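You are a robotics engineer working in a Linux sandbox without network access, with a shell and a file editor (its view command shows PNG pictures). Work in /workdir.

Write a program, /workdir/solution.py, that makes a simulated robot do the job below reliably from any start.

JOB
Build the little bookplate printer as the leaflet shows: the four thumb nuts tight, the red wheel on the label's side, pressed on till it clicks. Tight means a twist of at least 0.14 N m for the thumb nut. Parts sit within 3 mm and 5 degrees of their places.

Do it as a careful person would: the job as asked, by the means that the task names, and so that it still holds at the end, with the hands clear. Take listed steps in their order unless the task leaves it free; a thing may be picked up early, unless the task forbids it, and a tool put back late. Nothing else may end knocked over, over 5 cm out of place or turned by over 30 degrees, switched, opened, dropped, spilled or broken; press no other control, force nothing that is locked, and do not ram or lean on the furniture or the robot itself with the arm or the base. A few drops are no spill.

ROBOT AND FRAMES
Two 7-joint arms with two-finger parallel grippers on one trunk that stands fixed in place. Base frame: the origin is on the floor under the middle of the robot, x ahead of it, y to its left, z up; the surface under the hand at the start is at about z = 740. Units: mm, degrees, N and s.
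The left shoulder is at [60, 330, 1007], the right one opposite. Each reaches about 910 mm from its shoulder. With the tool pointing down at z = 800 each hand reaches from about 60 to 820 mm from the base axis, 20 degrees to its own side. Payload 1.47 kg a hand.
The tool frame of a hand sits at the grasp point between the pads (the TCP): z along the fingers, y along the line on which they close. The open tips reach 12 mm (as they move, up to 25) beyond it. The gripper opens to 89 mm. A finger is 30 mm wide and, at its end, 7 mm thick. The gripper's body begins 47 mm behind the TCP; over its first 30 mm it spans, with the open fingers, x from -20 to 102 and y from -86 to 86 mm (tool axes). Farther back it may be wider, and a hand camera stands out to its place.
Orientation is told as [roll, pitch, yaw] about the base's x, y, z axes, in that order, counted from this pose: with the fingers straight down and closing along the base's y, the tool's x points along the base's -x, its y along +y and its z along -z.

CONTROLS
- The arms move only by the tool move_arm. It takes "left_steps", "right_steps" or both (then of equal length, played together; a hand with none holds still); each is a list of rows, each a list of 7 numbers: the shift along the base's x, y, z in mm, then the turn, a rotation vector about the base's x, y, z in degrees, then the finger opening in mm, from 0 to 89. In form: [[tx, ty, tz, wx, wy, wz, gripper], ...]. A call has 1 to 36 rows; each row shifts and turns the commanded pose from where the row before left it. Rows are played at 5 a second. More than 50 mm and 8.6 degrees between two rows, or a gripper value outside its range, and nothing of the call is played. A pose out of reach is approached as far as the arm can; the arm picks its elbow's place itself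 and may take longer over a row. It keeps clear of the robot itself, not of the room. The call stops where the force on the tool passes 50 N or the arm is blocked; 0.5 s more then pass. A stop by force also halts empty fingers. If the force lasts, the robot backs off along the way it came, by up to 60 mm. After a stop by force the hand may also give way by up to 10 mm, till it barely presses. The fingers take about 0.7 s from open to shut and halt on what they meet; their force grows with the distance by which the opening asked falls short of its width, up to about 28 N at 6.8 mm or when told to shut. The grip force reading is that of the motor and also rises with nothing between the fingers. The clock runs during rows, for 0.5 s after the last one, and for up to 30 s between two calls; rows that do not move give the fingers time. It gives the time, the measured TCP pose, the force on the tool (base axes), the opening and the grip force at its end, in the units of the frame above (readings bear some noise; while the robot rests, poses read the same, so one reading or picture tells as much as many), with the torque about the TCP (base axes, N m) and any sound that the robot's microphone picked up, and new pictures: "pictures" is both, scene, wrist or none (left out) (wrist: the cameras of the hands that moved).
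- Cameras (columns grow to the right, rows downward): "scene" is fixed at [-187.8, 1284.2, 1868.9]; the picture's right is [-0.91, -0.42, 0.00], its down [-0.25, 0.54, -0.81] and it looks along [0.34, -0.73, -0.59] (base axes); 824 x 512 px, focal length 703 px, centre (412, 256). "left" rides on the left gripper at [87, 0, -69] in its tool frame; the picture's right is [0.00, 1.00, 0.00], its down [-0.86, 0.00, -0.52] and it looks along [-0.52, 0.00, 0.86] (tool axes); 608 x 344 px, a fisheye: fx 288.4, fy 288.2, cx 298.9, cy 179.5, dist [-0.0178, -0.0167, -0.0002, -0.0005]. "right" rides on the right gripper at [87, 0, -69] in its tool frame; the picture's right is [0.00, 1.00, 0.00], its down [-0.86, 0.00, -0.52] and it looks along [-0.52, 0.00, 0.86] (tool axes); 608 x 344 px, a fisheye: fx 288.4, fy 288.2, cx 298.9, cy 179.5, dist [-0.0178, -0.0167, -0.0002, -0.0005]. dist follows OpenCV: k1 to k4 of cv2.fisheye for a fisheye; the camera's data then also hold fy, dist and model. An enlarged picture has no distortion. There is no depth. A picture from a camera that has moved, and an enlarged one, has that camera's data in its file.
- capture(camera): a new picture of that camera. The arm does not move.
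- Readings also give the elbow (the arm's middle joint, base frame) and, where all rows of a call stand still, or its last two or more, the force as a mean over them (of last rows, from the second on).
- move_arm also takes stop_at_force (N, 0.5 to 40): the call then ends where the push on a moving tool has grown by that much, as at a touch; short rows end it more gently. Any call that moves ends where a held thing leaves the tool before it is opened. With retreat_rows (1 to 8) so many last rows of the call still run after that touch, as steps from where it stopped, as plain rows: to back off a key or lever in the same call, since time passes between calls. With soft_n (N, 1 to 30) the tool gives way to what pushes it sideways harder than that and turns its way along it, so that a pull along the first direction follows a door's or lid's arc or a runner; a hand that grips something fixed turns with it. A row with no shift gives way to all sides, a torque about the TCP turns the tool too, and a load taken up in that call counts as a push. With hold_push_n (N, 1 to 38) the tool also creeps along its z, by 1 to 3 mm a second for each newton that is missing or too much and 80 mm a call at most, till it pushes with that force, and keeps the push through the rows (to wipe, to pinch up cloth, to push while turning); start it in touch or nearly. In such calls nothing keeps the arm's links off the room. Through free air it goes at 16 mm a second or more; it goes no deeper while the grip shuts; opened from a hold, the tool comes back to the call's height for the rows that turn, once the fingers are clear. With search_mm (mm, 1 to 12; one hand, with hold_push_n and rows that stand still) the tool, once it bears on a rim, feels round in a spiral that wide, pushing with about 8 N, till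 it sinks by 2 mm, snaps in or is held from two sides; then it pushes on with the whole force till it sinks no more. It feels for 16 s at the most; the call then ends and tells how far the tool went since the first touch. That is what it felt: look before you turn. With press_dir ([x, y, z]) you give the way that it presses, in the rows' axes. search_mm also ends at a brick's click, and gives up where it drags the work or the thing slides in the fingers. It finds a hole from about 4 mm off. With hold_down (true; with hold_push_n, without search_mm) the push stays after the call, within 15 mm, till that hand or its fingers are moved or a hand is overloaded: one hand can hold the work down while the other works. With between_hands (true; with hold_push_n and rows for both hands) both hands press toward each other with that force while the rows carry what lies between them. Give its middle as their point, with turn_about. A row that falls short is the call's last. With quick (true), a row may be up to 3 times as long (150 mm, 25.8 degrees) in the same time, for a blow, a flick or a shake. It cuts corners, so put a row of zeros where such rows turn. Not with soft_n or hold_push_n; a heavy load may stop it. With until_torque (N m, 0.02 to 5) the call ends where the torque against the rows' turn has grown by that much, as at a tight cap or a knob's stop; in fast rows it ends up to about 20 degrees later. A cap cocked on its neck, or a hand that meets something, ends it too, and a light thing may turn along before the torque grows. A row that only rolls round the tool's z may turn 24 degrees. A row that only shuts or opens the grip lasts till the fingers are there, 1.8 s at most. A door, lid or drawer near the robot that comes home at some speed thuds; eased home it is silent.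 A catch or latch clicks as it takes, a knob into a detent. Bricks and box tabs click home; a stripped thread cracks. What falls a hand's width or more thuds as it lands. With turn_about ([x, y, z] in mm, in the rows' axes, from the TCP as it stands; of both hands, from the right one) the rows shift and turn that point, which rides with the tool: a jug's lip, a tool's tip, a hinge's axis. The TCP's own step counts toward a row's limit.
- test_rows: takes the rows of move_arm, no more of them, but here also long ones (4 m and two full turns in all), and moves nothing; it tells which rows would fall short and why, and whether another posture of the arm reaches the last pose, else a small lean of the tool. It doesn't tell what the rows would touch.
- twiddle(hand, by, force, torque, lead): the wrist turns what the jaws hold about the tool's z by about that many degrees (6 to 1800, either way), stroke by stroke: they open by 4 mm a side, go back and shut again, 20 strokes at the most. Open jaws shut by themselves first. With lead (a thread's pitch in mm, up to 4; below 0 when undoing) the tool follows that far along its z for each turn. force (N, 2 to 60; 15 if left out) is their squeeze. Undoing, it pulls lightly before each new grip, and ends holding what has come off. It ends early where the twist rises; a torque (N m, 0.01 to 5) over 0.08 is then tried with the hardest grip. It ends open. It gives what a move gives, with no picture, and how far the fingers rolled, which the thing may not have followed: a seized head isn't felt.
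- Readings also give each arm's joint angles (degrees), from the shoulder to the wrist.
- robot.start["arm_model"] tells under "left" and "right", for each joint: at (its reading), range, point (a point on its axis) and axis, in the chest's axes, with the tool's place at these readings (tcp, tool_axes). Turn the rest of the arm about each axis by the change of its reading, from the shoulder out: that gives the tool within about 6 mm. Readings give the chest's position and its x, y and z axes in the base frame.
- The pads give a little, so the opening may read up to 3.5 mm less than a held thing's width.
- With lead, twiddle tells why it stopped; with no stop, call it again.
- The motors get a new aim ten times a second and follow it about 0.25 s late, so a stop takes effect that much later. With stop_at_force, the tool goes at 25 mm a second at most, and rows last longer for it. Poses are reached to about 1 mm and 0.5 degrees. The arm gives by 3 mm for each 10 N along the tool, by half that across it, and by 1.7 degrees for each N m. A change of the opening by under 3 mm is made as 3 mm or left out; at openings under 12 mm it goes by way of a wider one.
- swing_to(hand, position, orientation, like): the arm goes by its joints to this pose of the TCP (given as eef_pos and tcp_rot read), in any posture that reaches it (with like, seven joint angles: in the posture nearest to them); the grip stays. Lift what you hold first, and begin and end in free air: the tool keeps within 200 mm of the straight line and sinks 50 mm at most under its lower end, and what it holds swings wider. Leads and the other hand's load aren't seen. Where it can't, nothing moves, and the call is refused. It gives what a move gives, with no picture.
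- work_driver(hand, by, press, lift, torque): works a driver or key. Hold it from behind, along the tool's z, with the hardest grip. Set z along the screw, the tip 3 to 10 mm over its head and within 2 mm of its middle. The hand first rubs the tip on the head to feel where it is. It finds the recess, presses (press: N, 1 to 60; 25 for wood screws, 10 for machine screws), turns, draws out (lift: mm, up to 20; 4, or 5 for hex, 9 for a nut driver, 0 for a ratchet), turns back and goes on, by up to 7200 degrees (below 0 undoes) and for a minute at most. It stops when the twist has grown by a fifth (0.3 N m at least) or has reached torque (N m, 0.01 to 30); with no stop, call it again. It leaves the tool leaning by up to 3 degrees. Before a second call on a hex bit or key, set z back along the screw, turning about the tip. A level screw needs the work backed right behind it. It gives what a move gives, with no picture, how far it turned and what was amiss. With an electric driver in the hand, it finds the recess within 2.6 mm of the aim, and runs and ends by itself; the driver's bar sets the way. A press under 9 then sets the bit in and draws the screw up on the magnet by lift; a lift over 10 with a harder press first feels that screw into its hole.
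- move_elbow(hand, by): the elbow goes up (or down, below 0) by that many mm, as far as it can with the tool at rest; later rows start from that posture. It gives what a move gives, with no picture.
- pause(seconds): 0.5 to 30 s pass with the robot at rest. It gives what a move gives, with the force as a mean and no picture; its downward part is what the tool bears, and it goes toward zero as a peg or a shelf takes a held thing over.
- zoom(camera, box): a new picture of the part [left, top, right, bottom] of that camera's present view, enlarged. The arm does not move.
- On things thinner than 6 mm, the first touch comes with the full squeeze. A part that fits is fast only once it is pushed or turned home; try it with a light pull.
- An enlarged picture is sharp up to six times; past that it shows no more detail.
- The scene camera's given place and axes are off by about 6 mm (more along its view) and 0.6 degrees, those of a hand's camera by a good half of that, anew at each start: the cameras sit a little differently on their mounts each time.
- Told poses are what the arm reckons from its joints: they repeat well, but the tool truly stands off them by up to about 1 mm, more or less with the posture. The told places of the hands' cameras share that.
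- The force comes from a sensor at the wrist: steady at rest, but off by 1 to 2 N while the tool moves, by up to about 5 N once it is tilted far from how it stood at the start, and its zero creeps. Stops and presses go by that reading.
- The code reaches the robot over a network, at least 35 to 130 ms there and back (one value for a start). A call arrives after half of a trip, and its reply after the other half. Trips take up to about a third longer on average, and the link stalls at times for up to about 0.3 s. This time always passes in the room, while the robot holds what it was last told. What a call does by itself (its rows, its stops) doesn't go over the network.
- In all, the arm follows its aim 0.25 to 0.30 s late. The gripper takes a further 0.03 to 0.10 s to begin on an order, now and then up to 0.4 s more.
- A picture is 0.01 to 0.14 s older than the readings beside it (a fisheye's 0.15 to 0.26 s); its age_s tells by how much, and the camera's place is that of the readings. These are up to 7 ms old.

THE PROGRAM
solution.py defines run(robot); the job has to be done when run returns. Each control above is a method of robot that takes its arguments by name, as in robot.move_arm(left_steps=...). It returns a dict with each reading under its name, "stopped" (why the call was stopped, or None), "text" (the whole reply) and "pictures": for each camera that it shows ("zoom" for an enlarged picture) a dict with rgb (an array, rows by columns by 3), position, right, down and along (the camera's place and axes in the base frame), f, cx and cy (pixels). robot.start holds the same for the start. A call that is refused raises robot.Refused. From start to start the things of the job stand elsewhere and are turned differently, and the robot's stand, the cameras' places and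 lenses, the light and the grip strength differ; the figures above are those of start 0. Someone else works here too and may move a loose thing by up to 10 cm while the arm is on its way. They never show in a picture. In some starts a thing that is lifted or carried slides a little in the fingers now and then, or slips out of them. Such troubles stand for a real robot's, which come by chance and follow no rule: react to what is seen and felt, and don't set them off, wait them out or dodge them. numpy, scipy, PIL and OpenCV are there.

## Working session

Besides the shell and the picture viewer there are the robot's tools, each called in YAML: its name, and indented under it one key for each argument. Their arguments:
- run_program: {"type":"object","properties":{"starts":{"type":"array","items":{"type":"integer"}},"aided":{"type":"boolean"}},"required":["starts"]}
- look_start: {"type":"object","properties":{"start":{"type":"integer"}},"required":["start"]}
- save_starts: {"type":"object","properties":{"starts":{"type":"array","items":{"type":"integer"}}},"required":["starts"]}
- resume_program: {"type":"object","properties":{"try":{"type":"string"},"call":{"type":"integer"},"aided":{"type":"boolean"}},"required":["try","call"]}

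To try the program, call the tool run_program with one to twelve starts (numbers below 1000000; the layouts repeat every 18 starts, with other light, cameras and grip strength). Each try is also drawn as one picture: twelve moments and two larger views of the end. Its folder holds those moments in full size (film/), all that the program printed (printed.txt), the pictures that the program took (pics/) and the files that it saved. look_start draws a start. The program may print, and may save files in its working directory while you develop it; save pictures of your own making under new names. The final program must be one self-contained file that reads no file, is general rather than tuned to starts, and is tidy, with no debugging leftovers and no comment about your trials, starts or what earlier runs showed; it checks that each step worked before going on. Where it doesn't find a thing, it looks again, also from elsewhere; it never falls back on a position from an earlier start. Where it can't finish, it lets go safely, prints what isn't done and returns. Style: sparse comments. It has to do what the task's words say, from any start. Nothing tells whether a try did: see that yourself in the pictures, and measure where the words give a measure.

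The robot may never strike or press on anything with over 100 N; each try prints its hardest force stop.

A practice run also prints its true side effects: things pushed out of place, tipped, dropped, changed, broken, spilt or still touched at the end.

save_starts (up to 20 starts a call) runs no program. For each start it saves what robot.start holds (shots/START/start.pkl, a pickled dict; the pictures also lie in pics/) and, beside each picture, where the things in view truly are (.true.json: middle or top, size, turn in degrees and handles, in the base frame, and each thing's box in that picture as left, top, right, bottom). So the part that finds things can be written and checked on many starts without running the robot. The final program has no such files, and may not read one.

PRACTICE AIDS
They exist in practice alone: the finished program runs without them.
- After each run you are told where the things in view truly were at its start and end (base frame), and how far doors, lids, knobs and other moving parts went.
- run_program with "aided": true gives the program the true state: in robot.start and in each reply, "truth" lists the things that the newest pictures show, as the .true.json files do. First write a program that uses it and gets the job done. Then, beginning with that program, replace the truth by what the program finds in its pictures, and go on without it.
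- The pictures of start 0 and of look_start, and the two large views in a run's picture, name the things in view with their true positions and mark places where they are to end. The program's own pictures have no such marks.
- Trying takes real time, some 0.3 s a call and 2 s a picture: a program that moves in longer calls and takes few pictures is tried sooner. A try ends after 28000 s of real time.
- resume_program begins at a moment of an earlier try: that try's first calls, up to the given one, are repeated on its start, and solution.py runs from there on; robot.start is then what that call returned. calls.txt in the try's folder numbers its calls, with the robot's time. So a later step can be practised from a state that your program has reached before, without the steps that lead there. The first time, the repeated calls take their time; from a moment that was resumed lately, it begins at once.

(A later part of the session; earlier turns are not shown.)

```bash
cd /workdir && cat src/f_find.py
```

```text
# ---------------------------------------------------------------- finding things

CELL, LEAFLET = 4.0, 440.0
# The share of its edges from which a part counts as surely seen.
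SURE = 0.55
COLOURS = {"base": "green", "plate": "pale", "felt": "pale", "long roller": "pale", "short roller": "grey",
           "wheel": "red", "block": "green", "bearing": "brass", "cap": "black", "nut": "brass"}
FAMILY = {"pale": "grey", "black": "grey"}
UPRIGHT, SIDE, OVER = np.eye(3), turn(X, 90), turn(X, 180)
# How each kind can lie on a flat top, with the height of its origin.
RESTS = {"base": [(UPRIGHT, 0)], "plate": [(UPRIGHT, 4), (OVER, 4)], "felt": [(UPRIGHT, 2.5), (OVER, 2.5)],
         "long roller": [(UPRIGHT, 16)], "short roller": [(UPRIGHT, 16)],
         "wheel": [(UPRIGHT, 20.5), (SIDE, 29), (OVER, 7)], "nut": [(UPRIGHT, 8.5), (SIDE, 12.8), (OVER, 4.5)]}
RESTS.update({kind: [(UPRIGHT, h / 2), (SIDE, 8), (SIDE.T, 8), (OVER, h / 2)] for kind, h in BARS.items()})
# The heights of the battens and cradles that some parts are laid out on.
SPACERS = {"plate": 8, "felt": 8, "long roller": 2, "short roller": 2}
# Other ways round that look much the same.
TWINS = {"bearing": [SIDE, SIDE.T, OVER], "cap": [SIDE, SIDE.T, OVER], "nut": [OVER], "wheel": [OVER],
         "long roller": [turn(Z, 180)]}


class Thing:
    def __init__(self, kind, T, flat=True, share=1.0):
        self.kind, self.shape, self.share = kind, SHAPES[kind], share
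        self.lay(T, flat)

    def lay(self, T, flat):
        """Sets the pose; of the poses that look the same it takes the most upright one."""
        R = T[:3, :3]
        if self.kind.endswith("roller") and abs(R[2, 0]) < 0.99:
            y = unit(np.cross(Z, R[:, 0]))
            R = np.stack([R[:, 0], y, np.cross(R[:, 0], y)], 1)
        elif self.kind in ROUND:
            y = unit(np.cross(Z, R[:, 2]) if abs(R[2, 2]) < 0.999 else np.cross(R[:, 2], X))
            R = np.stack([np.cross(y, R[:, 2]), y, R[:, 2]], 1)
        elif self.kind in EITHER_WAY and R[2, 2] < -0.5:
            R = R @ OVER
        self.T, self.flat = pose(T[:3, 3], R), flat

    def boxes(self, T=None):
        return self.shape.placed(self.T if T is None else T)


def ramp(values, low, high):
    return np.clip((values - low) / (high - low), 0, 1)


def tints(view, mat):
    """How much each pixel looks like each colour, judged against the mat."""
    logs = np.log(view.smooth - 6)
    on_mat = view.cover(SHAPES["mat"].placed(mat), -4) & ~view.cover(view.blockers)
    shown = logs[on_mat] if on_mat.any() else logs.reshape(-1, 3)
    warm = np.minimum(shown[:, 0] - shown[:, 1], shown[:, 1] - shown[:, 2])
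    r, g, b = np.moveaxis(logs - np.median(shown[warm >= np.percentile(warm, 40)], 0), 2, 0)
    green = ramp(g - r, 0.24, 0.34) * ramp(-r, -0.25, -0.1)
    grey = ramp(b - r, 0.08, 0.2) * (1 - green)
    brass = np.maximum(ramp(g - b, 0.14, 0.28), ramp(2 * g - b - r, 0.16, 0.3)) * (1 - green)
    return {"green": green, "grey": grey, "black": grey * ramp(-g, -0.15, 0.05), "pale": grey * ramp(g, -0.3, -0.05),
            "brass": brass, "red": ramp(r - g - 0.6 * np.maximum(g - b, 0), 0.25, 0.5)}


def outline(views, shape, R, p, blur, count=60):
    """For many poses at once, how well the shape's edges lie on edges in the pictures (0 to 1)."""
    rows = shape.rows[np.linspace(0, len(shape.rows) - 1, count).astype(int)].astype(np.float32)
    R, p = R.astype(np.float32), p.astype(np.float32)
    points, tangents = rows[:, :3] @ R.transpose(0, 2, 1) + p[:, None], rows[:, 3:6] @ R.transpose(0, 2, 1)
    hits, seen = np.zeros(len(p)), np.full(len(p), 0.15 * count)
    for view in views:
        near = np.flatnonzero(view.inside(view.project(p), -0.3 * np.ptp(rows[:, :3], axis=0).max()))
        eye = ((view.eye - p[near])[:, None] @ R[near])[:, 0]
        facing = [eye @ n.T - (n * rows[:, :3]).sum(1) > 0.1 * np.linalg.norm(eye, axis=1)[:, None] for n in (rows[:, 6:9], rows[:, 9:12])]
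        uv = view.project(points[near])
        along = view.project(points[near] + tangents[near]) - uv
        weight = (facing[0] | facing[1]) * view.inside(uv) * np.where(facing[0] & facing[1], 0.5, 1)
        u, v = np.moveaxis(np.rint(uv).astype(int) * (weight > 0)[..., None], 2, 0)
        slant = np.rint(np.arctan2(along[..., 1], along[..., 0]) * SLANTS / np.pi).astype(int) % SLANTS
        width = 4 * blur * max(1, 0.6 * view.f / np.linalg.norm(view.eye - p[0]))
        hits[near] += (weight / (1 + (view.distances[slant, v, u] / width) ** 2)).sum(1)
        seen[near] += weight.sum(1)
    return hits / seen


def evolve(score, R, p, spread, rng, axes=np.eye(3), rounds=5, keep=40, brood=16):
    """Improves the best of many poses by trying others round them; returns them best first, with their scores."""
    for k in range(rounds):
        merit = score(R, p, 3.5 * 0.8 ** k)
        order = np.argsort(-merit)
        cells = np.hstack([np.rint(p / spread[:3].max() / 1.5), np.rint(3 * np.abs(R[:, :, 0]))])[order]
        best = order[np.sort(np.unique(cells, axis=0, return_index=True)[1])[:keep]]
        if k == rounds - 1:
            return [(pose(p[i], R[i]), merit[i]) for i in best]
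        noise = rng.normal(size=(len(best), brood, 6)) * spread * 0.75 ** k * np.linspace(0, 1, brood)[:, None] ** 0.5
        R = Rotation.from_rotvec(np.radians(noise[..., 3:].reshape(-1, 3) @ axes.T)).as_matrix() @ np.repeat(R[best], brood, 0)
        p = (p[best, None] + noise[..., :3] @ axes.T).reshape(-1, 3)


def guesses(view, shape, T, spread, axes=np.eye(3)):
    """A few poses round T where the outline suits the picture."""
    rng, spread = np.random.default_rng(0), np.asarray(spread, float)
    noise = rng.normal(size=(1500, 6)) * spread
    R, p = Rotation.from_rotvec(np.radians(noise[:, 3:] @ axes.T)).as_matrix() @ T[:3, :3], T[:3, 3] + noise[:, :3] @ axes.T
    found = evolve(lambda R, p, blur: outline([view], shape, R, p, blur, 120), R, p, spread / 3, rng, axes)
    return [U for U, _ in found[:5:2]]


def track(view, shape, T, spread, sigma, blockers=(), axes=np.eye(3)):
    """The pose near T that one picture shows, and the share of its edges seen."""
    pairs, best, reaches = [(view, shape)], (T, 0.0), (12, 8, 5, 3, 2, 2)
    for start, first in [(T, 0), (T, 3)] + [(U, 0) for U in guesses(view, shape, T, spread, axes)]:
        U = fit(pairs, T, sigma, reaches[first:], blockers, start, axes)
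        share = support(pairs, U, blockers)
        if share > best[1] + 0.03:
            best = U, share
    return best


def find_mat(views):
    """The mat's pose, from its edges and from the lighter wood beyond its ends, and the share of edges seen."""
    shape, light = SHAPES["mat"], [np.log(view.smooth.sum(2)) for view in views]
    ends = np.array([[(x, s * (MAT[1] / 2 + d), 0) for x in range(-120, 121, 30) for s in (-1, 1)] for d in (-14, 14)])

    def score(R, p, blur):
        merit = outline(views, shape, R, p, blur)
        for view, image in zip(views, light):
            inner, outer = (view.project(row @ R.transpose(0, 2, 1) + p[:, None]) for row in ends)
            rise = np.clip(view.sample(image, outer) - view.sample(image, inner), -0.15, 0.15)
            merit += (rise * (view.inside(inner) & view.inside(outer))).mean(1)
        return merit

    grid = np.array(list(itertools.product(range(330, 800, 8), range(-300, 301, 12), range(-8, 9, 2))), float)
    R = Rotation.from_rotvec(np.radians(grid[:, 2:]) * Z).as_matrix()
    p = np.column_stack([grid[:, :2], np.full(len(grid), TABLE + MAT[2])])
    found = evolve(score, R, p, np.array([5, 8, 0, 0, 0, 1]), np.random.default_rng(0))
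    log("mat", [(T[:2, 3].round(), round(m, 2)) for T, m in found[:20:3]])  #dev
    pairs = [(view, shape) for view in views]
    T = fit(pairs, found[0][0], (10, 10, 0.01, 0.01, 0.01, 2))
    return T, support(pairs, T)


class Bench:
    """The mat, the table round it, and whatever stands behind it."""

    def __init__(self, mat, views):
        self.mat, self.top, self.far = mat, mat[2, 3], MAT[0] / 2
        place = lambda box: (mat @ box[0], box[1])
        self.table = [place(span((-self.far - 30, -550, -60), (self.far + 140, 550, -MAT[2])))]
        self.solid = self.table + SHAPES["mat"].placed(mat)
        ys, bare, seen = np.arange(-550, 551, 10), 0, 0
        strip = apply(mat, [[(self.far + x, y, -MAT[2]) for x in (30, 45, 60)] for y in ys])
        for view in views:
            uv = view.project(strip)
            shown = view.inside(uv) & (view.sample(np.float32(view.cover(view.blockers, 2)), uv) == 0)
            shown &= np.abs(strip[..., 1] - view.eye[1]) < 200
            bare = bare + (shown & (view.sample(sum(tints(view, mat).values()), uv) < 0.3)).sum(1)
            seen = seen + shown.sum(1)
        taken = np.convolve(bare < 0.5 * seen, np.ones(3), "same") > 0
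        self.behind = []
        for first, last in np.flatnonzero(np.diff(np.r_[0, taken, 0])).reshape(-1, 2):
            low, high = ys[first], ys[last - 1]
            if high - low > 90:
                board = pose((self.far + 70, (low + high) / 2, 150), turn(Y, 19.3)), np.array([10, (high - low) / 2, 170])
                front = self.far + (40 if abs(high - low - LEAFLET) < 50 else 7)
                self.behind += [place(span((front, low, -MAT[2]), (self.far + 140, high, 67))), place(board)]
            log("behind", low, high)  #dev

    def tops(self, kind, T, base):
        """The heights of the tops that a thing there may lie on."""
        outside = (np.abs(apply(inv(self.mat), T[:3, 3])) - MAT / 2)[:2].max()
        on_deck = base is not None and (np.abs(apply(inv(base), T[:3, 3]))[:2] < [105, 58]).all()
        tops = self.top + np.array([0, -MAT[2], DECK, PLATE_TOP, SPACERS.get(kind, 0)])
        return tops[[outside < 3, outside > -3, on_deck, on_deck and kind == "felt", outside < 0 and not on_deck]]


def levelled(kind, T, tops):
    """The nearest way of lying flat, and whether that is on one of the floors; None if the thing leans."""
    for rest, height in RESTS[kind]:
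        up = T[:3, :3] @ rest[2]
        if kind.endswith("roller"):
            up = np.cross(T[:3, 0], np.cross(Z, T[:3, 0]))
        elif kind in ROUND and rest is SIDE:
            up = np.cross(T[:3, 2], np.cross(Z, T[:3, 2]))
        if angle(up, Z) < 14:
            R = turn(unit(np.cross(up, Z)), angle(up, Z)) @ T[:3, :3]
            z = min((floor + height for floor in tops), key=lambda z: abs(z - T[2, 3]))
            resting = abs(z - T[2, 3]) < 4.5
            return pose([*T[:2, 3], z if resting else T[2, 3]], R), resting
    return None, False


def settle(views, kind, T, tops, blockers, reaches=(8, 5, 3, 2, 2)):
    """The best pose near T, either way round and leaning or flat: (pose, share of edges seen, whether flat)."""
    pairs, options = [(view, SHAPES[kind]) for view in views], []

    def judged(T):
        hits, marks = evidence(pairs, T, blockers)
        share = hits.sum() / max(len(hits), 40)
        return share + 1.6 * (hits - 0.5) @ marks / max(len(hits), 150), share, T

    for twin in [UPRIGHT] + TWINS.get(kind, []):
        merit, share, free = judged(fit(pairs, T @ pose(R=twin), (8, 8, 6, 8, 8, 10), reaches, blockers))
        options.append((merit, free, share, False))
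        flat, resting = levelled(kind, free, tops)
        if flat is not None:
            lean = np.linalg.norm(rotvec(flat[:3, :3] @ free[:3, :3].T))
            sigma = (8, 8, 0.1 if resting and len(views) == 1 else 3, 0.02, 0.02, 10)
            flat_merit, flat_share, flat = judged(fit(pairs, flat, sigma, reaches[1:], blockers))
            if flat_share > share - (0.25 if resting and lean < 4 else 0.05):
                options[-1] = max(merit, flat_merit) + 0.03 * resting, levelled(kind, flat, tops)[0], max(share, flat_share), True
    log("   settle", kind, " ".join("%.2f/%.2f%s" % (s[0], s[2], "f" * s[3]) for s in options))  #dev
    merit, T, share, flat = max(options, key=lambda option: option[0])
    return T, min(share, merit), flat


class Search:
    """Looks for parts in a set of views: by colour in a grid of cells over the bench, then by outline."""

    def __init__(self, views, bench, doubts, rng):
        self.views, self.bench, self.doubts, self.rng = views, bench, doubts, rng
        self.low, high = corners(bench.table).min(0) - 20, corners(bench.table).max(0) + 20
        self.low[2], high[2] = bench.top - MAT[2] - CELL / 2, bench.top + ROD_TOP + 30
        axes = [np.arange(a, b, CELL, np.float32) for a, b in zip(self.low, high)]
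        self.size = np.array([len(a) for a in axes])
        self.cells = np.stack(np.meshgrid(*axes, indexing="ij"), -1).reshape(-1, 3)
        self.tints, self.pixels = [tints(view, bench.mat) for view in views], []
        for view in views:
            uv = view.project(self.cells)
            self.pixels.append((np.rint(uv).astype(np.int32) @ [1, view.rgb.shape[1]] * view.inside(uv)).astype(np.int32))
        self.blind = [view.cover(view.blockers, 2) | view.cover(bench.behind, -3) | ~view.cover(bench.table) for view in views]
        self.free = ~within(self.cells, bench.solid + bench.behind, -1.5)
        self.ground = np.full(self.size[:2], bench.top, np.float32)
        self.known, self.blockers, self.base = [], [], None

    def add(self, kind, T):
        boxes = SHAPES[kind].placed(T)
        self.known.append((kind, [view.cover(boxes, 1.5) for view in self.views]))
        self.blockers += boxes
        self.base = T if kind == "base" else self.base
        near = np.flatnonzero(np.abs(self.cells[:, 1] - T[1, 3]) < 130)
        self.free[near[within(self.cells[near], boxes, -2)]] = False
        for box in boxes:
            (x0, y0, _), (x1, y1, _) = (np.maximum((f(corners([box], 25), 0) - self.low) / CELL, 0).astype(int) for f in (np.min, np.max))
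            self.ground[x0:x1, y0:y1] = np.maximum(self.ground[x0:x1, y0:y1], corners([box])[:, 2].max())

    def volume(self, colour, on_top):
        """How well each cell agrees with the colour in the views that show it."""
        total, seen = np.zeros(len(self.cells), np.float32), np.zeros(len(self.cells), np.float32)
        for k, (tint, pixels) in enumerate(zip(self.tints, self.pixels)):
            weight = ~self.blind[k]
            for kind, covers in self.known:
                alike = FAMILY.get(COLOURS[kind], COLOURS[kind]) == FAMILY.get(colour, colour)
                weight = weight & ~(covers[k] & ((alike and not on_top) | (tint[colour] < 0.5)))
            weight[0, 0] = False
            total += (tint[colour] * weight).ravel()[pixels]
            seen += weight.ravel()[pixels]
        return self.free * (total / (seen + 0.4)) ** 2

    def doubt(self, kind, p):
        return sum(np.linalg.norm(p - spot, axis=-1) < 15 for what, spot in self.doubts if what == kind)

    def fitted(self, kind, T):
        """The thing that the views show near a pose; it counts for nothing if it lies inside another."""
        views = [view for view in self.views if view.inside(view.project(T[:3, 3]), -20)]
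        T, share, flat = settle(views, kind, T, self.bench.tops(kind, T, self.base), self.blockers)
        inner = corners([(B, half / 2) for B, half in SHAPES[kind].placed(T)])
        return Thing(kind, T, flat, share * (within(inner, self.blockers, -1).mean() < 0.3))

    def confirm(self, thing):
        """The thing, if it still lies about where it is thought to."""
        found = self.fitted(thing.kind, thing.T)
        log("confirm", thing.kind, found.T[:3, 3], (found.T - thing.T)[:3, 3], "%.2f" % found.share, found.flat)  #dev
        return found if found.share > SURE and not self.doubt(thing.kind, thing.T[:3, 3]) else None

    def find(self, kind, on_top=False):
        """One more part of a kind, or None. With on_top it may lie on something of its own colour."""
        shape, rng, volume = SHAPES[kind], self.rng, self.volume(COLOURS[kind], on_top)
        extent = corners(shape.boxes)
        points = rng.uniform(extent.min(0) - 9, extent.max(0) + 9, (4000, 3))
        core = points[within(points, shape.boxes, -0.5)][:24]
        halo = points[within(points, shape.boxes, 9) & ~within(points, shape.boxes, 5)][:32]
        probes, signs = np.vstack([core, halo]), np.repeat([1 / len(core), -0.8 / len(halo)], [len(core), len(halo)])
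        strides = np.array([self.size[1] * self.size[2], self.size[2], 1])

        def filled(R, p):
            cell = np.rint((probes @ R.transpose(0, 2, 1) + p[:, None] - self.low) / CELL).astype(int)
            return volume[np.clip(cell, 0, self.size - 1) @ strides] @ signs

        def score(R, p, blur):
            lowest = (R[:, 2] @ extent.T).min(1) + p[:, 2]
            ground = self.ground[tuple(np.clip((p - self.low) / CELL, 0, self.size - 1).astype(int).T[:2])]
            astray = np.maximum(self.bench.top - MAT[2] - 4 - lowest, 0) + np.maximum(lowest - ground - 13, 0)
            return filled(R, p) + 1.5 * outline(self.views, shape, R, p, blur) - 0.05 * astray - 0.15 * self.doubt(kind, p)

        middle = core.mean(0) if kind == "base" else np.zeros(3)
        above = self.cells[:, 2] - np.repeat(self.ground, self.size[2]) - middle[2]
        seeds = np.flatnonzero((volume > 0.25) & (np.abs(above) <= CELL / 2 if kind == "base" else above < 45))
        if not len(seeds):
            return None
        seeds = rng.choice(seeds, min(len(seeds), 2500), False, volume[seeds] ** 2 / (volume[seeds] ** 2).sum())
        turns = [turn(Z, a) @ rest for rest, _ in RESTS[kind][:2] for a in range(0, 360, 8)]
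        if kind != "base":
            turns += list(Rotation.from_quat(rng.normal(size=(500, 4))).as_matrix())
        turns = np.array(turns)
        steps = np.rint((probes - middle) @ turns.transpose(0, 2, 1) / CELL).astype(int) @ strides
        rough = np.array([volume.take(seeds[:, None] + step, mode="clip") @ signs for step in steps])
        which = np.argsort(-rough, 0)[:3]
        order = np.argsort(-np.take_along_axis(rough, which, 0).ravel())[:2500]
        R = turns[which.ravel()[order]]
        p = self.cells[seeds[order % len(seeds)]] - R @ middle
        found = evolve(score, R, p, np.array([5, 5, 1, 0, 0, 3] if kind == "base" else [3, 3, 3, 6, 6, 5]), rng)
        results, tried = [], []
        for T, merit in found:
            if len(tried) < 3 and merit > found[0][1] - 0.15 and all(
                    np.linalg.norm(T[:3, 3] - U[:3, 3]) > 8 or np.abs(T[:3, :3].T @ U[:3, :3]).max(0).min() < 0.9 for U in tried):
                tried.append(T)
                results.append((self.fitted(kind, T), merit))
        thing, merit = max(results, key=lambda result: result[0].share + 0.5 * result[1])
        log("find", kind, on_top, thing.T[:3, 3], thing.T[2, :3], "merit %.2f filled %.2f share %.2f" % (merit, filled(thing.T[None, :3, :3], thing.T[None, :3, 3])[0], thing.share), thing.flat, len(seeds))  #dev
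        thing.share -= max(0, 1.35 - merit) / 2
        return thing if thing.share > 0.42 else None
```

```bash
cd /workdir && cat src/g_job.py
```

```text
# ---------------------------------------------------------------- looking, moving and handling

class Workshop:
    """What is known of the bench, and the ways to look at it and to move things on it."""

    def __init__(self, robot):
        self.robot, self.rng = robot, np.random.default_rng(1)
        self.arms = [Arm(robot, "left"), Arm(robot, "right")]
        self.bench = self.base = None
        self.failures = Trouble, robot.Refused
        self.loose, self.built, self.spacers, self.doubts, self.memo = [], [], [], [], {}

    def printer(self):
        parts = [("base", np.eye(4))] + self.built if self.base is not None else []
        return [box for kind, place in parts for box in SHAPES[kind].placed(self.base @ place)]

    def things(self, without=None):
        return self.printer() + [box for thing in self.loose if thing is not without for box in thing.boxes()]

    def room(self, without=None):
        """The boxes of all that a hand may meet."""
        return self.bench.solid + self.bench.behind + self.things(without)

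    def load(self, arm, T=None):
        return arm.held.boxes((arm.T if T is None else T) @ arm.hold) if arm.held else []

    def travel(self, arm, goal, gap=None):
        """Goes to a pose; an arm whose posture is in the way is first brought back to its usual one."""
        if not self.fly(arm, goal, gap) or arm.twisted():
            self.park(arm)
            if not self.fly(arm, goal, gap):
                raise Trouble("the arm did not get there")

    def fly(self, arm, goal, gap=None):
        """Moves through free air, no higher than need be; tells whether the hand arrived."""
        gap, room, best = arm.opening if gap is None else gap, self.room(), (math.inf, [])
        free = lambda T: clearances(arm.boxes(T, arm.gap if arm.held else max(gap, arm.gap)) + self.load(arm, T), room, 16)
        needed, straight = np.minimum(free(arm.T), free(goal)) - 1, [arm.T] + arm.route([goal], 35)
        for pull in (0, 60, 130):
            poses, heights, failed = [], [], 0
            for k, T in enumerate(straight):
                inward = unit((arm.shoulder - T[:3, 3]) * [1, 1, 0])
                T = shifted(T, pull * math.sin(math.pi * k / (len(straight) - 1)) * inward)
                if arm.held and k < len(straight) - 1:
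                    T[2, 3] = min(T[2, 3], arm.at[2])
                while T[2, 3] < 1160 and (free(T) < needed).any():
                    T[2, 3] += 10
                poses.append(T)
                heights.append(T[2, 3])
            raised = np.where(np.array(heights) > [T[2, 3] + 1 for T in straight], heights, 0) if not arm.held else heights
            heights = np.maximum(heights, np.maximum(np.r_[raised[1:], 0], np.r_[0, raised[:-1]]))
            heights = np.minimum(np.maximum.accumulate(heights), np.maximum.accumulate(heights[::-1])[::-1])
            for k, T in enumerate(poses):
                T[2, 3] = heights[k]
                failed += T[2, 3] >= 1160 or (k % 2 == 1 and arm.solve(T, 0.4) is None)
            cost = max(heights) - max(arm.at[2], goal[2, 3]) + 0.5 * pull + 100 * failed
            best = min(best, (cost, poses), key=lambda option: option[0])
            if cost < 30:
                break
        log("travel", arm.name, goal[:3, 3], "cost %.0f" % best[0], "top %.0f" % max(T[2, 3] for T in best[1]))  #dev
        if arm.go(*best[1], goal, gap=gap, settle=2):
            raise Trouble("the arm was stopped on its way")
        return arm.off(goal) < 5

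    def park(self, arm):
        home = hand_pose((330, 480 * arm.side, 1060), 90 * arm.side)
        if arm.off(home) > 20 and not self.fly(arm, home):
            arm.shift(max(0, 1050 - arm.at[2]) * Z)
        if arm.off(home) > 20 or np.abs(arm.joints - arm.solve(home)).max() > 50:
            log("swing", arm.name, arm.joints)  #dev
            arm.swing(home)

    def use(self, arm):
        self.park(self.arms[1 - self.arms.index(arm)])

    def gaze(self, point, yaws, slant=33, distance=250):
        """Brings a hand's camera to look down at a point along one of the yaws; gives the arm, or None."""
        arms = sorted(self.arms, key=lambda arm: np.linalg.norm(point - arm.shoulder))
        for yaw, arm in itertools.product(yaws, arms):
            T = hand_pose((0, 0, 0), yaw, 31 - slant)
            T[:3, 3] = point - T[:3, :3] @ (distance * arm.camera[:3, 2] + arm.camera[:3, 3])
            if 25 < arm.wound(T) < 335 and clearance(arm.boxes(T, 89), self.room()) > 15 and arm.solve(T) is not None:
                self.use(arm)
                self.travel(arm, T, 89)
                return arm
        return None

    def tiles(self, extra=False):
        """Pictures all along the mat, and on request some more all round the printer."""
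        views = []
        for arm in sorted(self.arms, key=lambda arm: -arm.side * (arm.at[1] - 480 * arm.side), reverse=True):
            self.use(arm)
            for k, y in enumerate((-120, 0, 120, 240, 360)):
                point, T = apply(self.bench.mat, (0, y * arm.side, 0)), hand_pose((0, 0, 0), 90 * arm.side, 12)
                T[:3, 3] = point + (50 if (k + extra) % 2 else -50, 0, 340) - T[:3, :3] @ arm.camera[:3, 3]
                while arm.solve(T) is None and T[0, 3] > 250:
                    T[0, 3] -= 15
                self.travel(arm, T, 89)
                views.append(arm.view([point + (a, b * arm.side, 0) for a in (-190, 190) for b in (-40, 200)]))
        for yaw in (-15, 40, -50, 110, -110) if extra and self.base is not None else ():
            arm = self.gaze(apply(self.base, (0, 0, 40)), (yaw, yaw + 20, yaw - 20), 45, 300)
            if arm:
                views.append(arm.view(corners(self.printer(), 60)))
        return views

    def places(self, kind):
        """The places for a kind of part that are still empty."""
        taken = [place for what, place in self.built if what == kind]
        return [P for P in STEPS.get(kind, []) if all(np.linalg.norm((P - B)[:3, 3]) > 1 for B in taken)]

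    def unseen(self, kind):
        return len(self.places(kind)) - sum(thing.kind == kind for thing in self.loose)

    def survey(self, views=None, needed=None):
        """Finds the base and all parts that are not built in; looks again if one that is needed is not clearly seen."""
        views, earlier = views or self.tiles(), self.loose
        for again in (False, True):
            search = Search(views, self.bench, self.doubts, self.rng)
            self.find_base(search)
            if self.base is not None:
                self.find_parts(search, earlier + [Thing(needed, self.base @ P) for P in self.places(needed)], needed)
                kinds = [needed] if needed else STEPS
                if again or not any(map(self.unseen, kinds)) and all(t.share > SURE for t in self.loose if t.kind in kinds):
                    return
            if not again:
                views = views + self.tiles(extra=True)
        raise Trouble("the base was not found")

    def find_parts(self, search, expected, needed):
        def note(*finds):
            thing = max(filter(None, finds), key=lambda thing: thing.share, default=None)
            if thing:
                self.loose.append(thing)
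                search.add(thing.kind, thing.T)

        self.loose = []
        for kind, place in self.built:
            search.add(kind, self.base @ place)
        for thing in expected:
            note(self.unseen(thing.kind) and search.confirm(thing))
        for kind in sorted(COLOURS, key=lambda kind: kind == needed):
            for _ in range(self.unseen(kind)):
                found = search.find(kind)
                note(found, not (found and found.share > SURE) and search.find(kind, on_top=True))

    def find_base(self, search):
        if self.base is not None:
            pairs, blockers = [(view, SHAPES["base"]) for view in search.views], self.printer()[len(SHAPES["base"].boxes):]
            T = fit(pairs, self.base, (8, 8, 3, 0.02, 0.02, 5), blockers=blockers)
            if support(pairs, T, blockers) > 0.48:
                T[2, 3] = self.bench.top
                self.base = T if np.abs(T - self.base)[:3, 3].max() > 4 else self.base
                return search.add("base", self.base)
        found = search.find("base")
        if found:
            same = self.base is None or found.T[:3, 1] @ self.base[:3, 1] > 0
            self.base = found.T @ pose(R=turn(Z, 0 if same else 180))
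        if self.base is not None:
            search.add("base", self.base)

    def look_at_base(self, arm, spread=4):
        shape = SHAPES["base"]
        view, blockers = arm.view(corners(shape.placed(self.base), 6)), self.things()[len(shape.boxes):] + self.load(arm)
        T, share = track(view, shape, self.base, (spread, spread, 0, 0, 0, spread / 2.5), (10, 10, 0.3, 0.1, 0.1, 5), blockers)
        log("base", T[:3, 3], rotvec(T[:3, :3]), "%.2f" % share)  #dev
        if share < 0.5:
            raise Trouble("the base is not where it was")
        self.place_base(T)
        return view

    def place_base(self, T):
        self.base = pose([*T[:2, 3], self.bench.top], turn(Z, heading(T[:3, 0])))

    def look_at(self, arm, thing):
        extent = corners(thing.boxes(), 14)
        view = arm.view(np.vstack([extent, corners([(pose(thing.T[:3, 3]), np.array([45, 45, 0]))])]))
        blockers, tops = self.things(thing), self.bench.tops(thing.kind, thing.T, self.base)
        spread = (4, 4, 0.5, 1, 1, 4) if thing.flat else (4, 4, 2, 4, 4, 4)
        T = track(view, thing.shape, thing.T, spread, (8, 8, 2, 4, 4, 8), blockers)[0]
        T, share, flat = settle([view], thing.kind, T, tops, blockers, (16, 12, 8, 5, 3, 2))
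        log("look", thing.kind, T[:3, 3], (T - thing.T)[:3, 3], rotvec(T[:3, :3] @ thing.T[:3, :3].T), "%.2f" % share, flat)  #dev
        if share < 0.5:
            raise Trouble(f"the {thing.kind} is not where it was")
        thing.lay(T, flat)

    def look_in_hand(self, arm):
        thing, T0 = arm.held, arm.T @ arm.hold
        view = arm.view(corners(thing.boxes(T0), 12))
        T, share = track(view, thing.shape, T0, (3, 0, 3, 0, 5, 0), (3, 0.3, 1.5, 0.7, 4, 0.7), axes=arm.T[:3, :3])
        hold = inv(arm.T) @ T
        log("in hand", thing.kind, (hold - arm.hold)[:3, 3], rotvec(hold[:3, :3] @ arm.hold[:3, :3].T), "%.2f" % share)  #dev
        if share < 0.45:
            raise Trouble(f"the {thing.kind} lies oddly in the fingers")
        arm.hold = hold

    def fits(self, arm, T, width, room, way):
        """The cost and the opening for working at a pose, or None; way(T) gives the other poses that the hand takes."""
        if T[2, 2] > -0.3 or not 24 < arm.wound(T) < 336:
            return None
        key = arm.name, np.rint(T * [20, 20, 20, 2]).astype(int).tobytes(), width, way
        if key not in self.memo:
            self.memo[key], poses = None, way(T)
            for spare in (14, 8, 5):
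                gap = min(89.0, width + spare)
                clear = clearance(arm.boxes(T, gap), room, 8)
                for P in poses + [back(T, 20)]:
                    clear = min(clear, clearance(arm.boxes(P, gap), room, 8)) if clear > 0.8 else clear
                if clear > 0.8:
                    q = arm.solve(T)
                    if q is not None and all(arm.solve(P, 0.7) is not None for P in (poses[0], poses[-1])):
                        strain = abs(q[6]) / 100 + max(0, abs(q[6]) - 130) / 6 + max(0, 70 - q[3]) / 8 + np.clip(11 - q[5] / 2, 0, 12)
                        self.memo[key] = 6 / clear + 0.3 * (14 - spare) + 0.1 * angle(T[:3, 2], -Z) + strain, gap
                    break
        return self.memo[key]

    def taking(self, arm, thing, grasp, room):
        return self.fits(arm, thing.T @ grasp.G, grasp.width, room, clear_of_rods if self.on_printer(thing.T) else upward)

    def plan(self, thing, goals, way, room):
        """The cheapest way to take a thing to one of the goals, or None."""
        best = None
        for grasp, arm in itertools.product(GRASPS[thing.kind], self.arms) if thing.flat or thing.kind != "nut" else ():
            bound = best.cost - grasp.cost if best else math.inf
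            usable = [goal for goal in goals if goal[2, :3] @ grasp.G[:3, 2] < -0.5] if bound > 1.5 else []
            taking = usable and self.taking(arm, thing, grasp, room)
            for goal in usable if taking and taking[0] < bound else ():
                putting = self.fits(arm, goal @ grasp.G, grasp.width, room, way)
                if putting and (not best or grasp.cost + taking[0] + putting[0] < best.cost):
                    best = Plan(grasp.cost + taking[0] + putting[0], thing, arm, grasp, goal, taking[1], putting[1])
        return best

    def on_printer(self, T):
        return (np.abs(apply(inv(self.base), T[:3, 3]))[:2] < [125, 85]).all()

    def reach(self, arm, T, gap):
        """Brings the open fingers from close by to a grasp."""
        arm.go(back(T, 24), gap=gap, settle=1)
        if arm.go(T, pace=5, stop_at_force=8) and arm.off(T) > 2.5:
            raise Trouble("the fingers met something")

    def seize(self, plan):
        """Shuts the fingers on the thing. False if a close look shows that the plan does not suit it."""
        _, thing, arm, grasp, _, gap, _ = plan
        self.use(arm)
        self.travel(arm, back(thing.T @ grasp.G, 70), gap)
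        before, flat, self.memo = thing.T[:3, :3], thing.flat, {}
        try:
            self.look_at(arm, thing)
            taking = self.taking(arm, thing, grasp, self.room(thing))
            if not taking or np.abs(rotvec(thing.T[:3, :3] @ before.T)).max() > 10 or (flat and not thing.flat):
                return False
            self.reach(arm, thing.T @ grasp.G, taking[1])
            arm.grip(max(0, grasp.width - 9))
            if abs(arm.gap - grasp.width + 1) > 4:
                arm.grip(taking[1])
                raise Trouble(f"the fingers missed the {thing.kind}")
        except Trouble:
            self.doubts.append((thing.kind, thing.T[:3, 3]))
            raise
        arm.hold = inv(grasp.G)
        arm.hold[[0, 2], 3] = (inv(arm.T) @ thing.T)[[0, 2], 3]
        arm.held, arm.width = thing, grasp.width
        self.loose.remove(thing)
        return True

    def withdraw(self, arm):
        """Lifts what the hand holds clear of its place."""
        room, T, out = self.room(), arm.T @ arm.hold, -arm.T[:3, 2]
        rise = self.bench.top + ROD_TOP + 12 - corners(self.load(arm))[:, 2].min() if self.on_printer(T) else 28
        moves = [max(rise, 15) * Z, 45 * out, 45 * unit(out * [1, 1, 0]) + 3 * Z]
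        before = np.minimum(clearances(self.load(arm), room), 0)
        rubs = [min((clearances(arm.held.boxes(shifted(T, k * d)), room) - before).min() for k in (0.15, 0.3, 0.5, 0.75, 1)) for d in moves]
        move = moves[0] if rubs[0] > -1 or (arm.held.kind in BARS and T[2, 2] ** 2 > 0.9) else moves[int(np.argmax(rubs))]
        if arm.shift(move, pace=15, stop_at_force=22):
            raise Trouble(f"the {arm.held.kind} is stuck")

    def let_go(self, arm, gap, distance=45):
        arm.held = None
        arm.grip(gap)
        arm.shift(-distance * arm.T[:3, 2], pace=20, settle=2)

    def spots(self, thing, keep_free=()):
        """Some roomy places on the mat near a thing."""
        others = self.things(thing) + self.bench.behind + self.spacers + list(keep_free)
        grid = apply(self.bench.mat, list(itertools.product(range(-90, 91, 20), range(-380, 381, 20), [0])))
        space = clearances(others, [(pose(p + 20 * Z), np.array([1, 1, 20.0])) for p in grid], 90)
        stretch = np.min([np.linalg.norm((grid - arm.shoulder)[:, :2], axis=1) for arm in self.arms], 0)
        merit = space - 0.06 * np.linalg.norm(grid - thing.T[:3, 3], axis=1) - 0.15 * np.abs(stretch - 470)
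        spots = []
        for p in grid[np.argsort(-merit)]:
            if len(spots) < 5 and all(np.linalg.norm(p - q) > 70 for q in spots):
                spots.append(p)
        return spots

    def move_aside(self, thing, tilts, keep_free=(), then=None):
        """Lays a thing down at a roomy place, where then(thing, room) gives a plan. False if there is no way."""
        room, spots, self.memo = self.room(thing), self.spots(thing, keep_free), {}
        others, plans, onward = room[len(self.bench.solid):] + self.spacers + list(keep_free), [], {}

        def price(T):
            laid = Thing(thing.kind, T)
            key = np.rint(10 * laid.T).astype(int).tobytes()
            if key not in onward:
                plan = clearance(laid.boxes(), others) > 10 and (then(laid, room) if then else Plan(0, *[None] * 6))
                onward[key] = 0.5 * plan.cost if plan else None
            return onward[key]

        for (grasp, released, resting), arm in itertools.product(carrying_grasps(thing, room, tilts), self.arms):
            taking, known = self.taking(arm, thing, grasp, room), len(plans)
            for spot in spots if taking else ():
                for P in (pose(spot, turn(Z, yaw)) for yaw in range(0, 360, 30)):
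                    putting = price(P @ resting) is not None and self.fits(arm, P @ released @ grasp.G, grasp.width, room, upward)
                    if putting:
                        cost = grasp.cost + taking[0] + putting[0] + price(P @ resting)
                        plans.append((Plan(cost, thing, arm, grasp, P @ released, taking[1], putting[1]), P @ resting))
                if len(plans) > known:
                    break
            if plans and (len({plan.grasp for plan, _ in plans}) > 15 or grasp.cost + 8 > min(plan.cost for plan, _ in plans)):
                break
        if not plans:
            return False
        plan, resting = min(plans, key=lambda option: option[0].cost)
        log("aside", thing.kind, thing.T[:3, 3], thing.T[2, :3], "->", plan.goal[:3, 3], plan.goal[2, :3], resting[2, :3], "%.1f %.1f" % (plan.cost, plan.grasp.cost), plan.arm.name, plan.grasp.width, "pitch %.0f %.0f" % tuple(angle((T @ plan.grasp.G)[:3, 2], -Z) for T in (thing.T, plan.goal)))  #dev
        if self.seize(plan):
            self.withdraw(plan.arm)
            self.lay_down(plan.arm, plan.goal, plan.last_gap)
            self.loose.append(Thing(thing.kind, resting))
        return True

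    def lay_down(self, arm, goal, gap):
        self.travel(arm, shifted(goal, 25 * Z) @ inv(arm.hold))
        self.look_in_hand(arm)
        arm.go(shifted(goal, 10 * Z) @ inv(arm.hold), settle=1)
        arm.shift(-13 * Z, pace=2, stop_at_force=3)
        self.let_go(arm, gap)

    def make_safe(self, arm):
        """Puts down whatever is between the fingers, and takes the hand away."""
        with contextlib.suppress(*self.failures):
            if arm.held:
                if self.on_printer(arm.T):
                    self.withdraw(arm)
                tool = pose(self.spots(Thing(arm.held.kind, arm.T))[0], arm.T[:3, :3])
                tool[2, 3] += self.bench.top + 25 - corners(self.load(arm, tool) + arm.boxes(tool))[:, 2].min()
                self.travel(arm, tool)
                arm.shift(-45 * Z, pace=4, stop_at_force=4)
        high = self.bench.top + ROD_TOP + 45
        with contextlib.suppress(*self.failures):
            if arm.held or arm.at[2] < high:
                self.let_go(arm, min(89.0, arm.gap + 9) if arm.held else max(arm.opening, arm.gap), 30)
                arm.shift(max(0, high - arm.at[2]) * Z, pace=20)
```

```bash
cd /workdir && cat src/h_build.py
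```

```text
# ---------------------------------------------------------------- the leaflet's steps

STEPS = {"bearing": [pose((0, y, 25)) for y in (43, -43)],
         "short roller": [pose((0, 0, 35.7), turn(Z, -90))],
         "block": [pose((0, y, 59)) for y in (43, -43)],
         "plate": [pose((0, 0, 56))],
         "felt": [pose((0, 0, 62.5))],
         "long roller": [pose((0, 0, 81.5), turn(Z, -90))],
         "cap": [pose((0, y, 90)) for y in (43, -43)],
         "nut": [pose((x, y, 106.5)) for x, y in (RODS[0], RODS[3], RODS[1], RODS[2])],
         "wheel": [pose((0, -83, 81.5), turn(X, 90))]}
# How far above its place a part is let go, because the hand has no room further down.
LET_GO = {"bearing": 17.0, "cap": 11.0, "plate": 4.0, "felt": 4.0}
TIGHT, PITCH = 0.25, 1.5
# How far from its shoulder a hand can stand upright over a rod, and how far the base may be drawn.
REACH, DRAW = 697.0, 45.0


def turns(kind):
    """The turns of a part that leave it as it was."""
    if kind in ROUND:
        return [turn(Z, a) for a in range(0, 360, 15)]
    if kind.endswith("roller"):
        return [turn(Z, b) @ turn(X, a) for b in ((0, 180) if kind == "short roller" else (0,)) for a in range(-40, 41, 10)]
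    return [turn(Z, b) @ turn(X, a) for a in ((0, 180) if kind in EITHER_WAY else (0,)) for b in (0, 180)]


def in_place(kind, D):
    """Whether a part that is off its place by D sits there; a nut or the wheel only has to be started."""
    if kind in ROUND:
        return np.linalg.norm(D[:2, 3]) < 4 and -5 < D[2, 3] < 13 and angle(D[:3, 2], Z) < 12
    square = max(abs(D[0, 0]) if kind == "short roller" else D[0, 0], 0) if kind.endswith("roller") else max(
        np.trace(D[:3, :3] @ R) for R in turns(kind)) / 2 - 0.5
    return np.linalg.norm(D[:3, 3]) < (2.6 if kind in SLABS else 3.5) and square > math.cos(math.radians(4))


def stroke(T):
    """The poses that the hand takes while it screws a nut down."""
    return [shifted(T, 30 * Z)] + [pose(T[:3, 3], turn(Z, -a) @ T[:3, :3]) for a in range(20, 141, 20)]


class Job(Workshop):
    def begin(self):
        views = []
        for arm in self.arms:
            arm.go(hand_pose((400, 250 * arm.side, 1090), 0), gap=89, settle=1)
            arm.calibrate()
            views.append(arm.view([(x, 250 * arm.side + y, TABLE) for x in (270, 780) for y in (-300, 300)]))
        self.bench = Bench(find_mat(views)[0], views)
        for _ in range(3):
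            tiles, rough = views + self.tiles(), self.bench.mat
            mat, share = find_mat(tiles)
            self.bench = Bench(mat, tiles)
            if share > 0.4 and np.abs(mat - rough).max() < 60:
                break
        else:
            raise Trouble("the mat was not found")
        self.survey(tiles)
        for thing in self.loose:
            if thing.kind in SPACERS and thing.T[2, 3] > self.bench.top + RESTS[thing.kind][0][1] + 1:
                self.spacers += thing.boxes(shifted(thing.T, -8 * Z))

    def find_label(self):
        """Turns the base's frame so that the label faces its -y."""
        near = self.base @ pose(R=turn(Z, 0 if self.base[0, 1] > 0 else 180))
        for offsets in ((0, 20, -20, 40, -40), (35, 50), (-35, -50)):
            arm = self.gaze(apply(near, (0, -45, 7)), [heading(near[:3, 1]) + a for a in offsets], 45, 290)
            if arm:
                self.base = near
                view, redness = self.look_at_base(arm), []
                for xs in (np.arange(-40, 41, 2), np.r_[-96:-54:2, 56:98:2]):
                    points = apply(self.base, [(x, -58, z) for x in xs for z in (5.5, 7, 8.5)])
                    points = points[~hidden(points, view.eye, self.things()[1:] + view.blockers, 1) & view.inside(view.project(points))]
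                    colours = view.sample(view.smooth, view.project(points)) if len(points) > 20 else np.full((1, 3), np.nan)
                    redness.append(np.median(np.log(colours[:, 0] / colours[:, 1])))
                log("label", redness)  #dev
                if np.isfinite(redness).all():
                    self.base = self.base @ pose(R=turn(Z, 0 if redness[0] - redness[1] > 0.17 else 180))
                    return
        raise Trouble("the label's side could not be told")

    def lack(self, base):
        """By how much the worst rod is out of reach, or the room at the wheel's side is too tight."""
        stretch = max(min(np.linalg.norm((apply(base, (x, y, 0)) - arm.shoulder)[:2]) for arm in self.arms) for x, y in RODS)
        room = clearance([(base @ pose((0, -110, 80)), np.array([30, 20, 5]))], self.bench.behind, 60)
        return max(stretch - REACH, 22 - room)

    def choose_stand(self):
        """Where the base has to stand for the hands to work on it, or None if it may stay."""
        if self.lack(self.base) < 0:
            return None
        square = heading(self.bench.mat[:3, 1]) + (0 if self.base[:3, 0] @ self.bench.mat[:3, 1] > 0 else 180)
        shifts = [np.array([a, b, 0]) for a in range(-60, 1, 3) for b in range(-60, 61, 6) if math.hypot(a, b) <= DRAW]
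        cost = lambda T: (max(self.lack(T), -22) + 0.1 * np.abs(T - self.base)[:2, 3].sum()
                          - 5 * clearance(SHAPES["base"].placed(T)[:1], self.spacers, 21))
        return min((pose(self.base[:3, 3] + d, turn(Z, square)) for d in shifts), key=cost)

    def draw_to(self, stand):
        """Walks the empty base to a stand by its two supports."""
        swept = [(T, half + 10) for T, half in SHAPES["base"].placed(stand)[:1]]
        for _ in range(6):
            blocking = [thing for thing in self.loose if thing.kind not in SPACERS and clearance(thing.boxes(), swept) < 0]
            if blocking:
                self.move_aside(blocking[0], (0, 90, 180), swept)
        for _ in range(7):
            wanted = apply(inv(self.base) @ stand, [(-68, 0, 0), (68, 0, 0)])[:, :2] - [(-68, 0), (68, 0)]
            log("draw", wanted.ravel())  #dev
            if np.abs(wanted).max() < 3.5:
                break
            pulls = np.linalg.solve([[1, 0.4], [0.4, 1]], wanted[:, 1])
            end = int(np.abs(pulls).argmax())
            self.pull_support(end, wanted[end, 0], float(np.clip(pulls[end], -30, 30)))

    def pull_support(self, end, along, across):
        sign, self.memo = 2 * end - 1, {}
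        pivot = pose((-160 * sign, 0, 0))
        swung = pivot @ pose(R=turn(Z, sign * math.degrees(across / 228))) @ inv(pivot)
        options = [(grasp.cost + taking[0], arm, grasp, taking[1]) for grasp in SUPPORTS[end] for arm in self.arms
                   for taking in [self.fits(arm, self.base @ grasp.G, 68, self.room(), upward)] if taking]
        if not options:
            raise Trouble("the base is out of reach")
        _, arm, grasp, gap = min(options, key=lambda option: option[0])
        self.use(arm)
        self.travel(arm, back(self.base @ grasp.G, 70), gap)
        self.look_at_base(arm)
        self.reach(arm, self.base @ grasp.G, gap)
        arm.grip(55)
        hold = inv(arm.T) @ self.base
        for move, distance in ((swung, across), (pose(along * X), along)):
            if abs(distance) > 2:
                goal = self.base @ move @ inv(hold)
                stopped = arm.go(goal, pace=4, stop_at_force=38)
                lag = (goal[:3, 3] - arm.at) * [1, 1, 0]
                if not stopped and np.linalg.norm(lag) < 15:
                    arm.shift(lag, pace=4, stop_at_force=25)
                    arm.shift(-lag)
                self.place_base(arm.T @ hold)
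        self.let_go(arm, gap, 80)
        self.look_at_base(arm, 6)

    def fetch(self, kind, place):
        """Gets a part into a hand in a grasp that suits its place, moving or turning it on the mat first if need be."""
        lift, way = LET_GO.get(kind, 0.0) * Z, self.way(kind)
        for _ in range(8):
            goals = [shifted(self.base @ place @ pose(R=R), lift) for R in turns(kind)]
            onward, plans = lambda thing, room: self.plan(thing, goals, way, room), []
            parts = [thing for thing in self.loose if thing.kind == kind]
            parts = [thing for thing in parts if self.on_printer(thing.T)] or parts
            for thing in parts:
                self.memo = {}
                plans += filter(None, [onward(thing, self.room(thing))])
            plan = min(plans, key=lambda plan: plan.cost, default=None)
            log("plan", kind, plan and ("%.1f" % plan.cost, plan.thing.T[:3, 3], plan.arm.name, plan.grasp.G[:3, 3], plan.grasp.G[:3, 2], plan[5:], round(split_yaw((plan.goal @ plan.grasp.G)[:3, :3])[0])))  #dev
            if plan and self.seize(plan):
                self.withdraw(plan.arm)
                return plan.arm, inv(self.base) @ shifted(plan.goal, -lift), plan.last_gap
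            if not plan and not self.rearrange(parts, onward):
                break
        raise Trouble(f"no {kind} could be taken up")

    def rearrange(self, parts, onward):
        """One move that brings one of the parts nearer to being put in. False if there is none."""
        moves = [(thing, (0, 90) if thing.kind == "wheel" else (0,), onward) for thing in parts]
        moves += [(thing, (90,), None) for thing in parts if thing.T[2, 2] < -0.5]
        moves += [(thing, (0, 90, 180), None) for thing in parts if np.linalg.norm(self.spots(thing)[0] - thing.T[:3, 3]) > 45]
        moves += [(other, (0, 90, 180), None) for thing in parts for other in self.loose
                  if other is not thing and clearance(thing.boxes(), other.boxes()) < 25]
        return any(self.move_aside(thing, tilts, then=then) for thing, tilts, then in moves)

    def way(self, kind):
        if kind == "wheel":
            return lambda T: [back(T, 50)] + [shifted(T, d * self.base[:3, 1]) for d in (3, -13, -26)]
        return stroke if kind == "nut" else clear_of_rods

    def install(self, kind, place):
        arm, place, gap = self.fetch(kind, place)
        out = place[:3, 2] if kind == "wheel" else Z
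        hover = 26 if kind == "wheel" else ROD_TOP + 12 - corners(SHAPES[kind].placed(place))[:, 2].min()
        tool = lambda distance: self.base @ shifted(place, distance * out) @ inv(arm.hold)
        self.travel(arm, tool(hover))
        for _ in range(3):
            self.look_at_base(arm)
            self.look_in_hand(arm)
            if clearance(arm.boxes(tool(LET_GO.get(kind, 0) + 2)), self.room()) < -2 or arm.solve(tool(0), 0.5) is None:
                raise Trouble(f"the {kind} has slid too far in the fingers")
            arm.go(tool(hover - 5), settle=1)
            if {"nut": self.screw, "wheel": self.press_on}.get(kind, self.lower)(arm, tool):
                break
            arm.shift(np.linalg.norm(tool(hover)[:3, 3] - arm.at) * self.base[:3, :3] @ out, pace=10, stop_at_force=22, settle=2)
        else:
            raise Trouble(f"the {kind} does not go in")
        self.let_go(arm, gap, max(40, self.bench.top + ROD_TOP + 55 - arm.at[2]))
        if kind not in ROUND:
            self.check(arm, kind, place)

    def resume(self, thing, place):
        """Drives home a nut that is on its rod, or the wheel that is on its stub."""
        self.memo = {}
        plan = self.plan(thing, [thing.T], self.way(thing.kind), self.room(thing))
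        if not plan or not self.seize(plan):
            raise Trouble(f"the {thing.kind} cannot be taken where it is")
        arm, left = plan.arm, (inv(self.base @ place) @ thing.T)[2, 3]
        T = arm.T
        tool = lambda distance: shifted(T, (distance - left) * (self.base @ place)[:3, 2])
        done = self.screw(arm, tool) if thing.kind == "nut" else self.press_on(arm, tool) or left < 1.5
        if not done:
            raise Trouble(f"the {thing.kind} does not go home")
        self.let_go(arm, plan.last_gap)

    def lower(self, arm, tool):
        """Lowers a part to where it is let go; a bar that bears on the rods is tried a little to each side."""
        kind = arm.held.kind
        goal = tool(LET_GO.get(kind, -1.0))
        for k, aside in enumerate([0 * X, 0 * X, X, -X, Y, -Y] if kind in BARS else [0 * X]):
            aim = shifted(goal, 1.2 * self.base[:3, :3] @ aside)
            if k:
                arm.shift(3 * Z)
                arm.go(pose([*aim[:2, 3], arm.at[2]], aim[:3, :3]))
            arm.go(aim, pace=5, stop_at_force=7)
            log("lower", kind, k, "%.1f" % (arm.at[2] - goal[2, 3]))  #dev
            if arm.at[2] - goal[2, 3] < 3.5:
                return True
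        return False

    def screw(self, arm, tool):
        arm.go(tool(-1), pace=4, stop_at_force=4)
        log("nut touch", (arm.T - tool(0))[:3, 3])  #dev
        if arm.at[2] - tool(0)[2, 3] > 11.5:
            arm.press(4, search_mm=2)
        if arm.at[2] - tool(0)[2, 3] > 11.5:
            return False
        arm.held = None
        self.tighten(arm, tool(0)[2, 3])
        return True

    def tighten(self, arm, level):
        for _ in range(7):
            reply = arm.read(self.robot.twiddle(hand=arm.name, by=1080, force=15, torque=TIGHT, lead=PITCH))
            arm.opening = arm.gap
            log("twiddled", "%.1f" % (arm.at[2] - level))  #dev
            if reply["stopped"]:
                break
        if "twist" not in (reply["stopped"] or "") or arm.at[2] - level > 3:
            raise Trouble("a nut did not come tight")

    def press_on(self, arm, tool):
        inward = self.base[:3, 1]
        left = lambda: (tool(0)[:3, 3] - arm.at) @ inward
        arm.go(tool(0), pace=4, stop_at_force=6)
        log("wheel touch", left(), (arm.T - tool(0))[:3, 3])  #dev
        if left() > 8:
            arm.press(8, inward, search_mm=3)
        for force in (14, 19, 22, 25):
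            if left() > 8:
                return False
            arm.press(force, inward, 6)
            log("wheel push", force, left(), (arm.T - tool(0))[:3, 3])  #dev
            if "snap" in arm.reply["text"] or "click" in arm.reply["text"]:
                arm.shift(-3 * inward)
                return True
        return False

    def check(self, arm, kind, place):
        """Makes sure by a picture that a part is in its place."""
        self.look_at_base(arm)
        expected, shape = self.base @ place, SHAPES[kind]
        view = arm.view(corners(shape.placed(expected), 15))
        T, share = track(view, shape, expected, (3, 3, 0, 0, 0, 1.5), (5, 5, 0.1, 0.05, 0.05, 4), self.printer())
        error = (inv(self.base) @ T - place)[:3, 3]
        log("check", kind, error, rotvec(T[:3, :3] @ expected[:3, :3].T), "%.2f" % share)  #dev
        if share < 0.45 or not in_place(kind, inv(expected) @ T):
            raise Trouble(f"the {kind} is not in its place")

    def build(self):
        self.begin()
        self.insist(self.find_label, "base")
        stand = self.choose_stand()
        if stand is not None:
            self.insist(lambda: self.draw_to(stand), "base")
        for kind in STEPS:
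            while self.places(kind):
                log("=====", kind)  #dev
                self.built.append((kind, self.insist(lambda: self.step(kind), kind)))
                save_state(self, kind.replace(" ", "_") + str([k for k, _ in self.built].count(kind)))  #dev

    def step(self, kind):
        """Puts in one more part of a kind and gives its place."""
        free = self.places(kind)
        for thing, place in itertools.product(self.loose, free):
            if thing.kind == kind and in_place(kind, inv(self.base @ place) @ thing.T):
                log("found in place", kind, (inv(self.base @ place) @ thing.T)[:3, 3])  #dev
                self.resume(thing, place) if kind in ROUND else self.loose.remove(thing)
                return place
        self.install(kind, free[0])
        return free[0]

    def insist(self, action, kind, tries=8):
        """Does an action; after trouble the hands are freed and the bench is looked over again."""
        for attempt in range(tries):
            try:
                if attempt:
                    self.survey(needed=kind)
                return action()
            except self.failures as trouble:
                print("Trouble:", trouble)
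                log("TROUBLE", trouble)  #dev
                for arm in self.arms:
                    self.make_safe(arm)
        raise Trouble(f"gave up on the {kind}")


def run(robot):
    job = Job(robot)
    try:
        job.build()
        print("The printer is built.")
    except job.failures as trouble:
        print("Stopped:", trouble, "- not done:", ", ".join(kind for kind in STEPS if job.places(kind)))
    for arm in job.arms if job.bench else ():
        with contextlib.suppress(*job.failures):
            job.park(arm)
```

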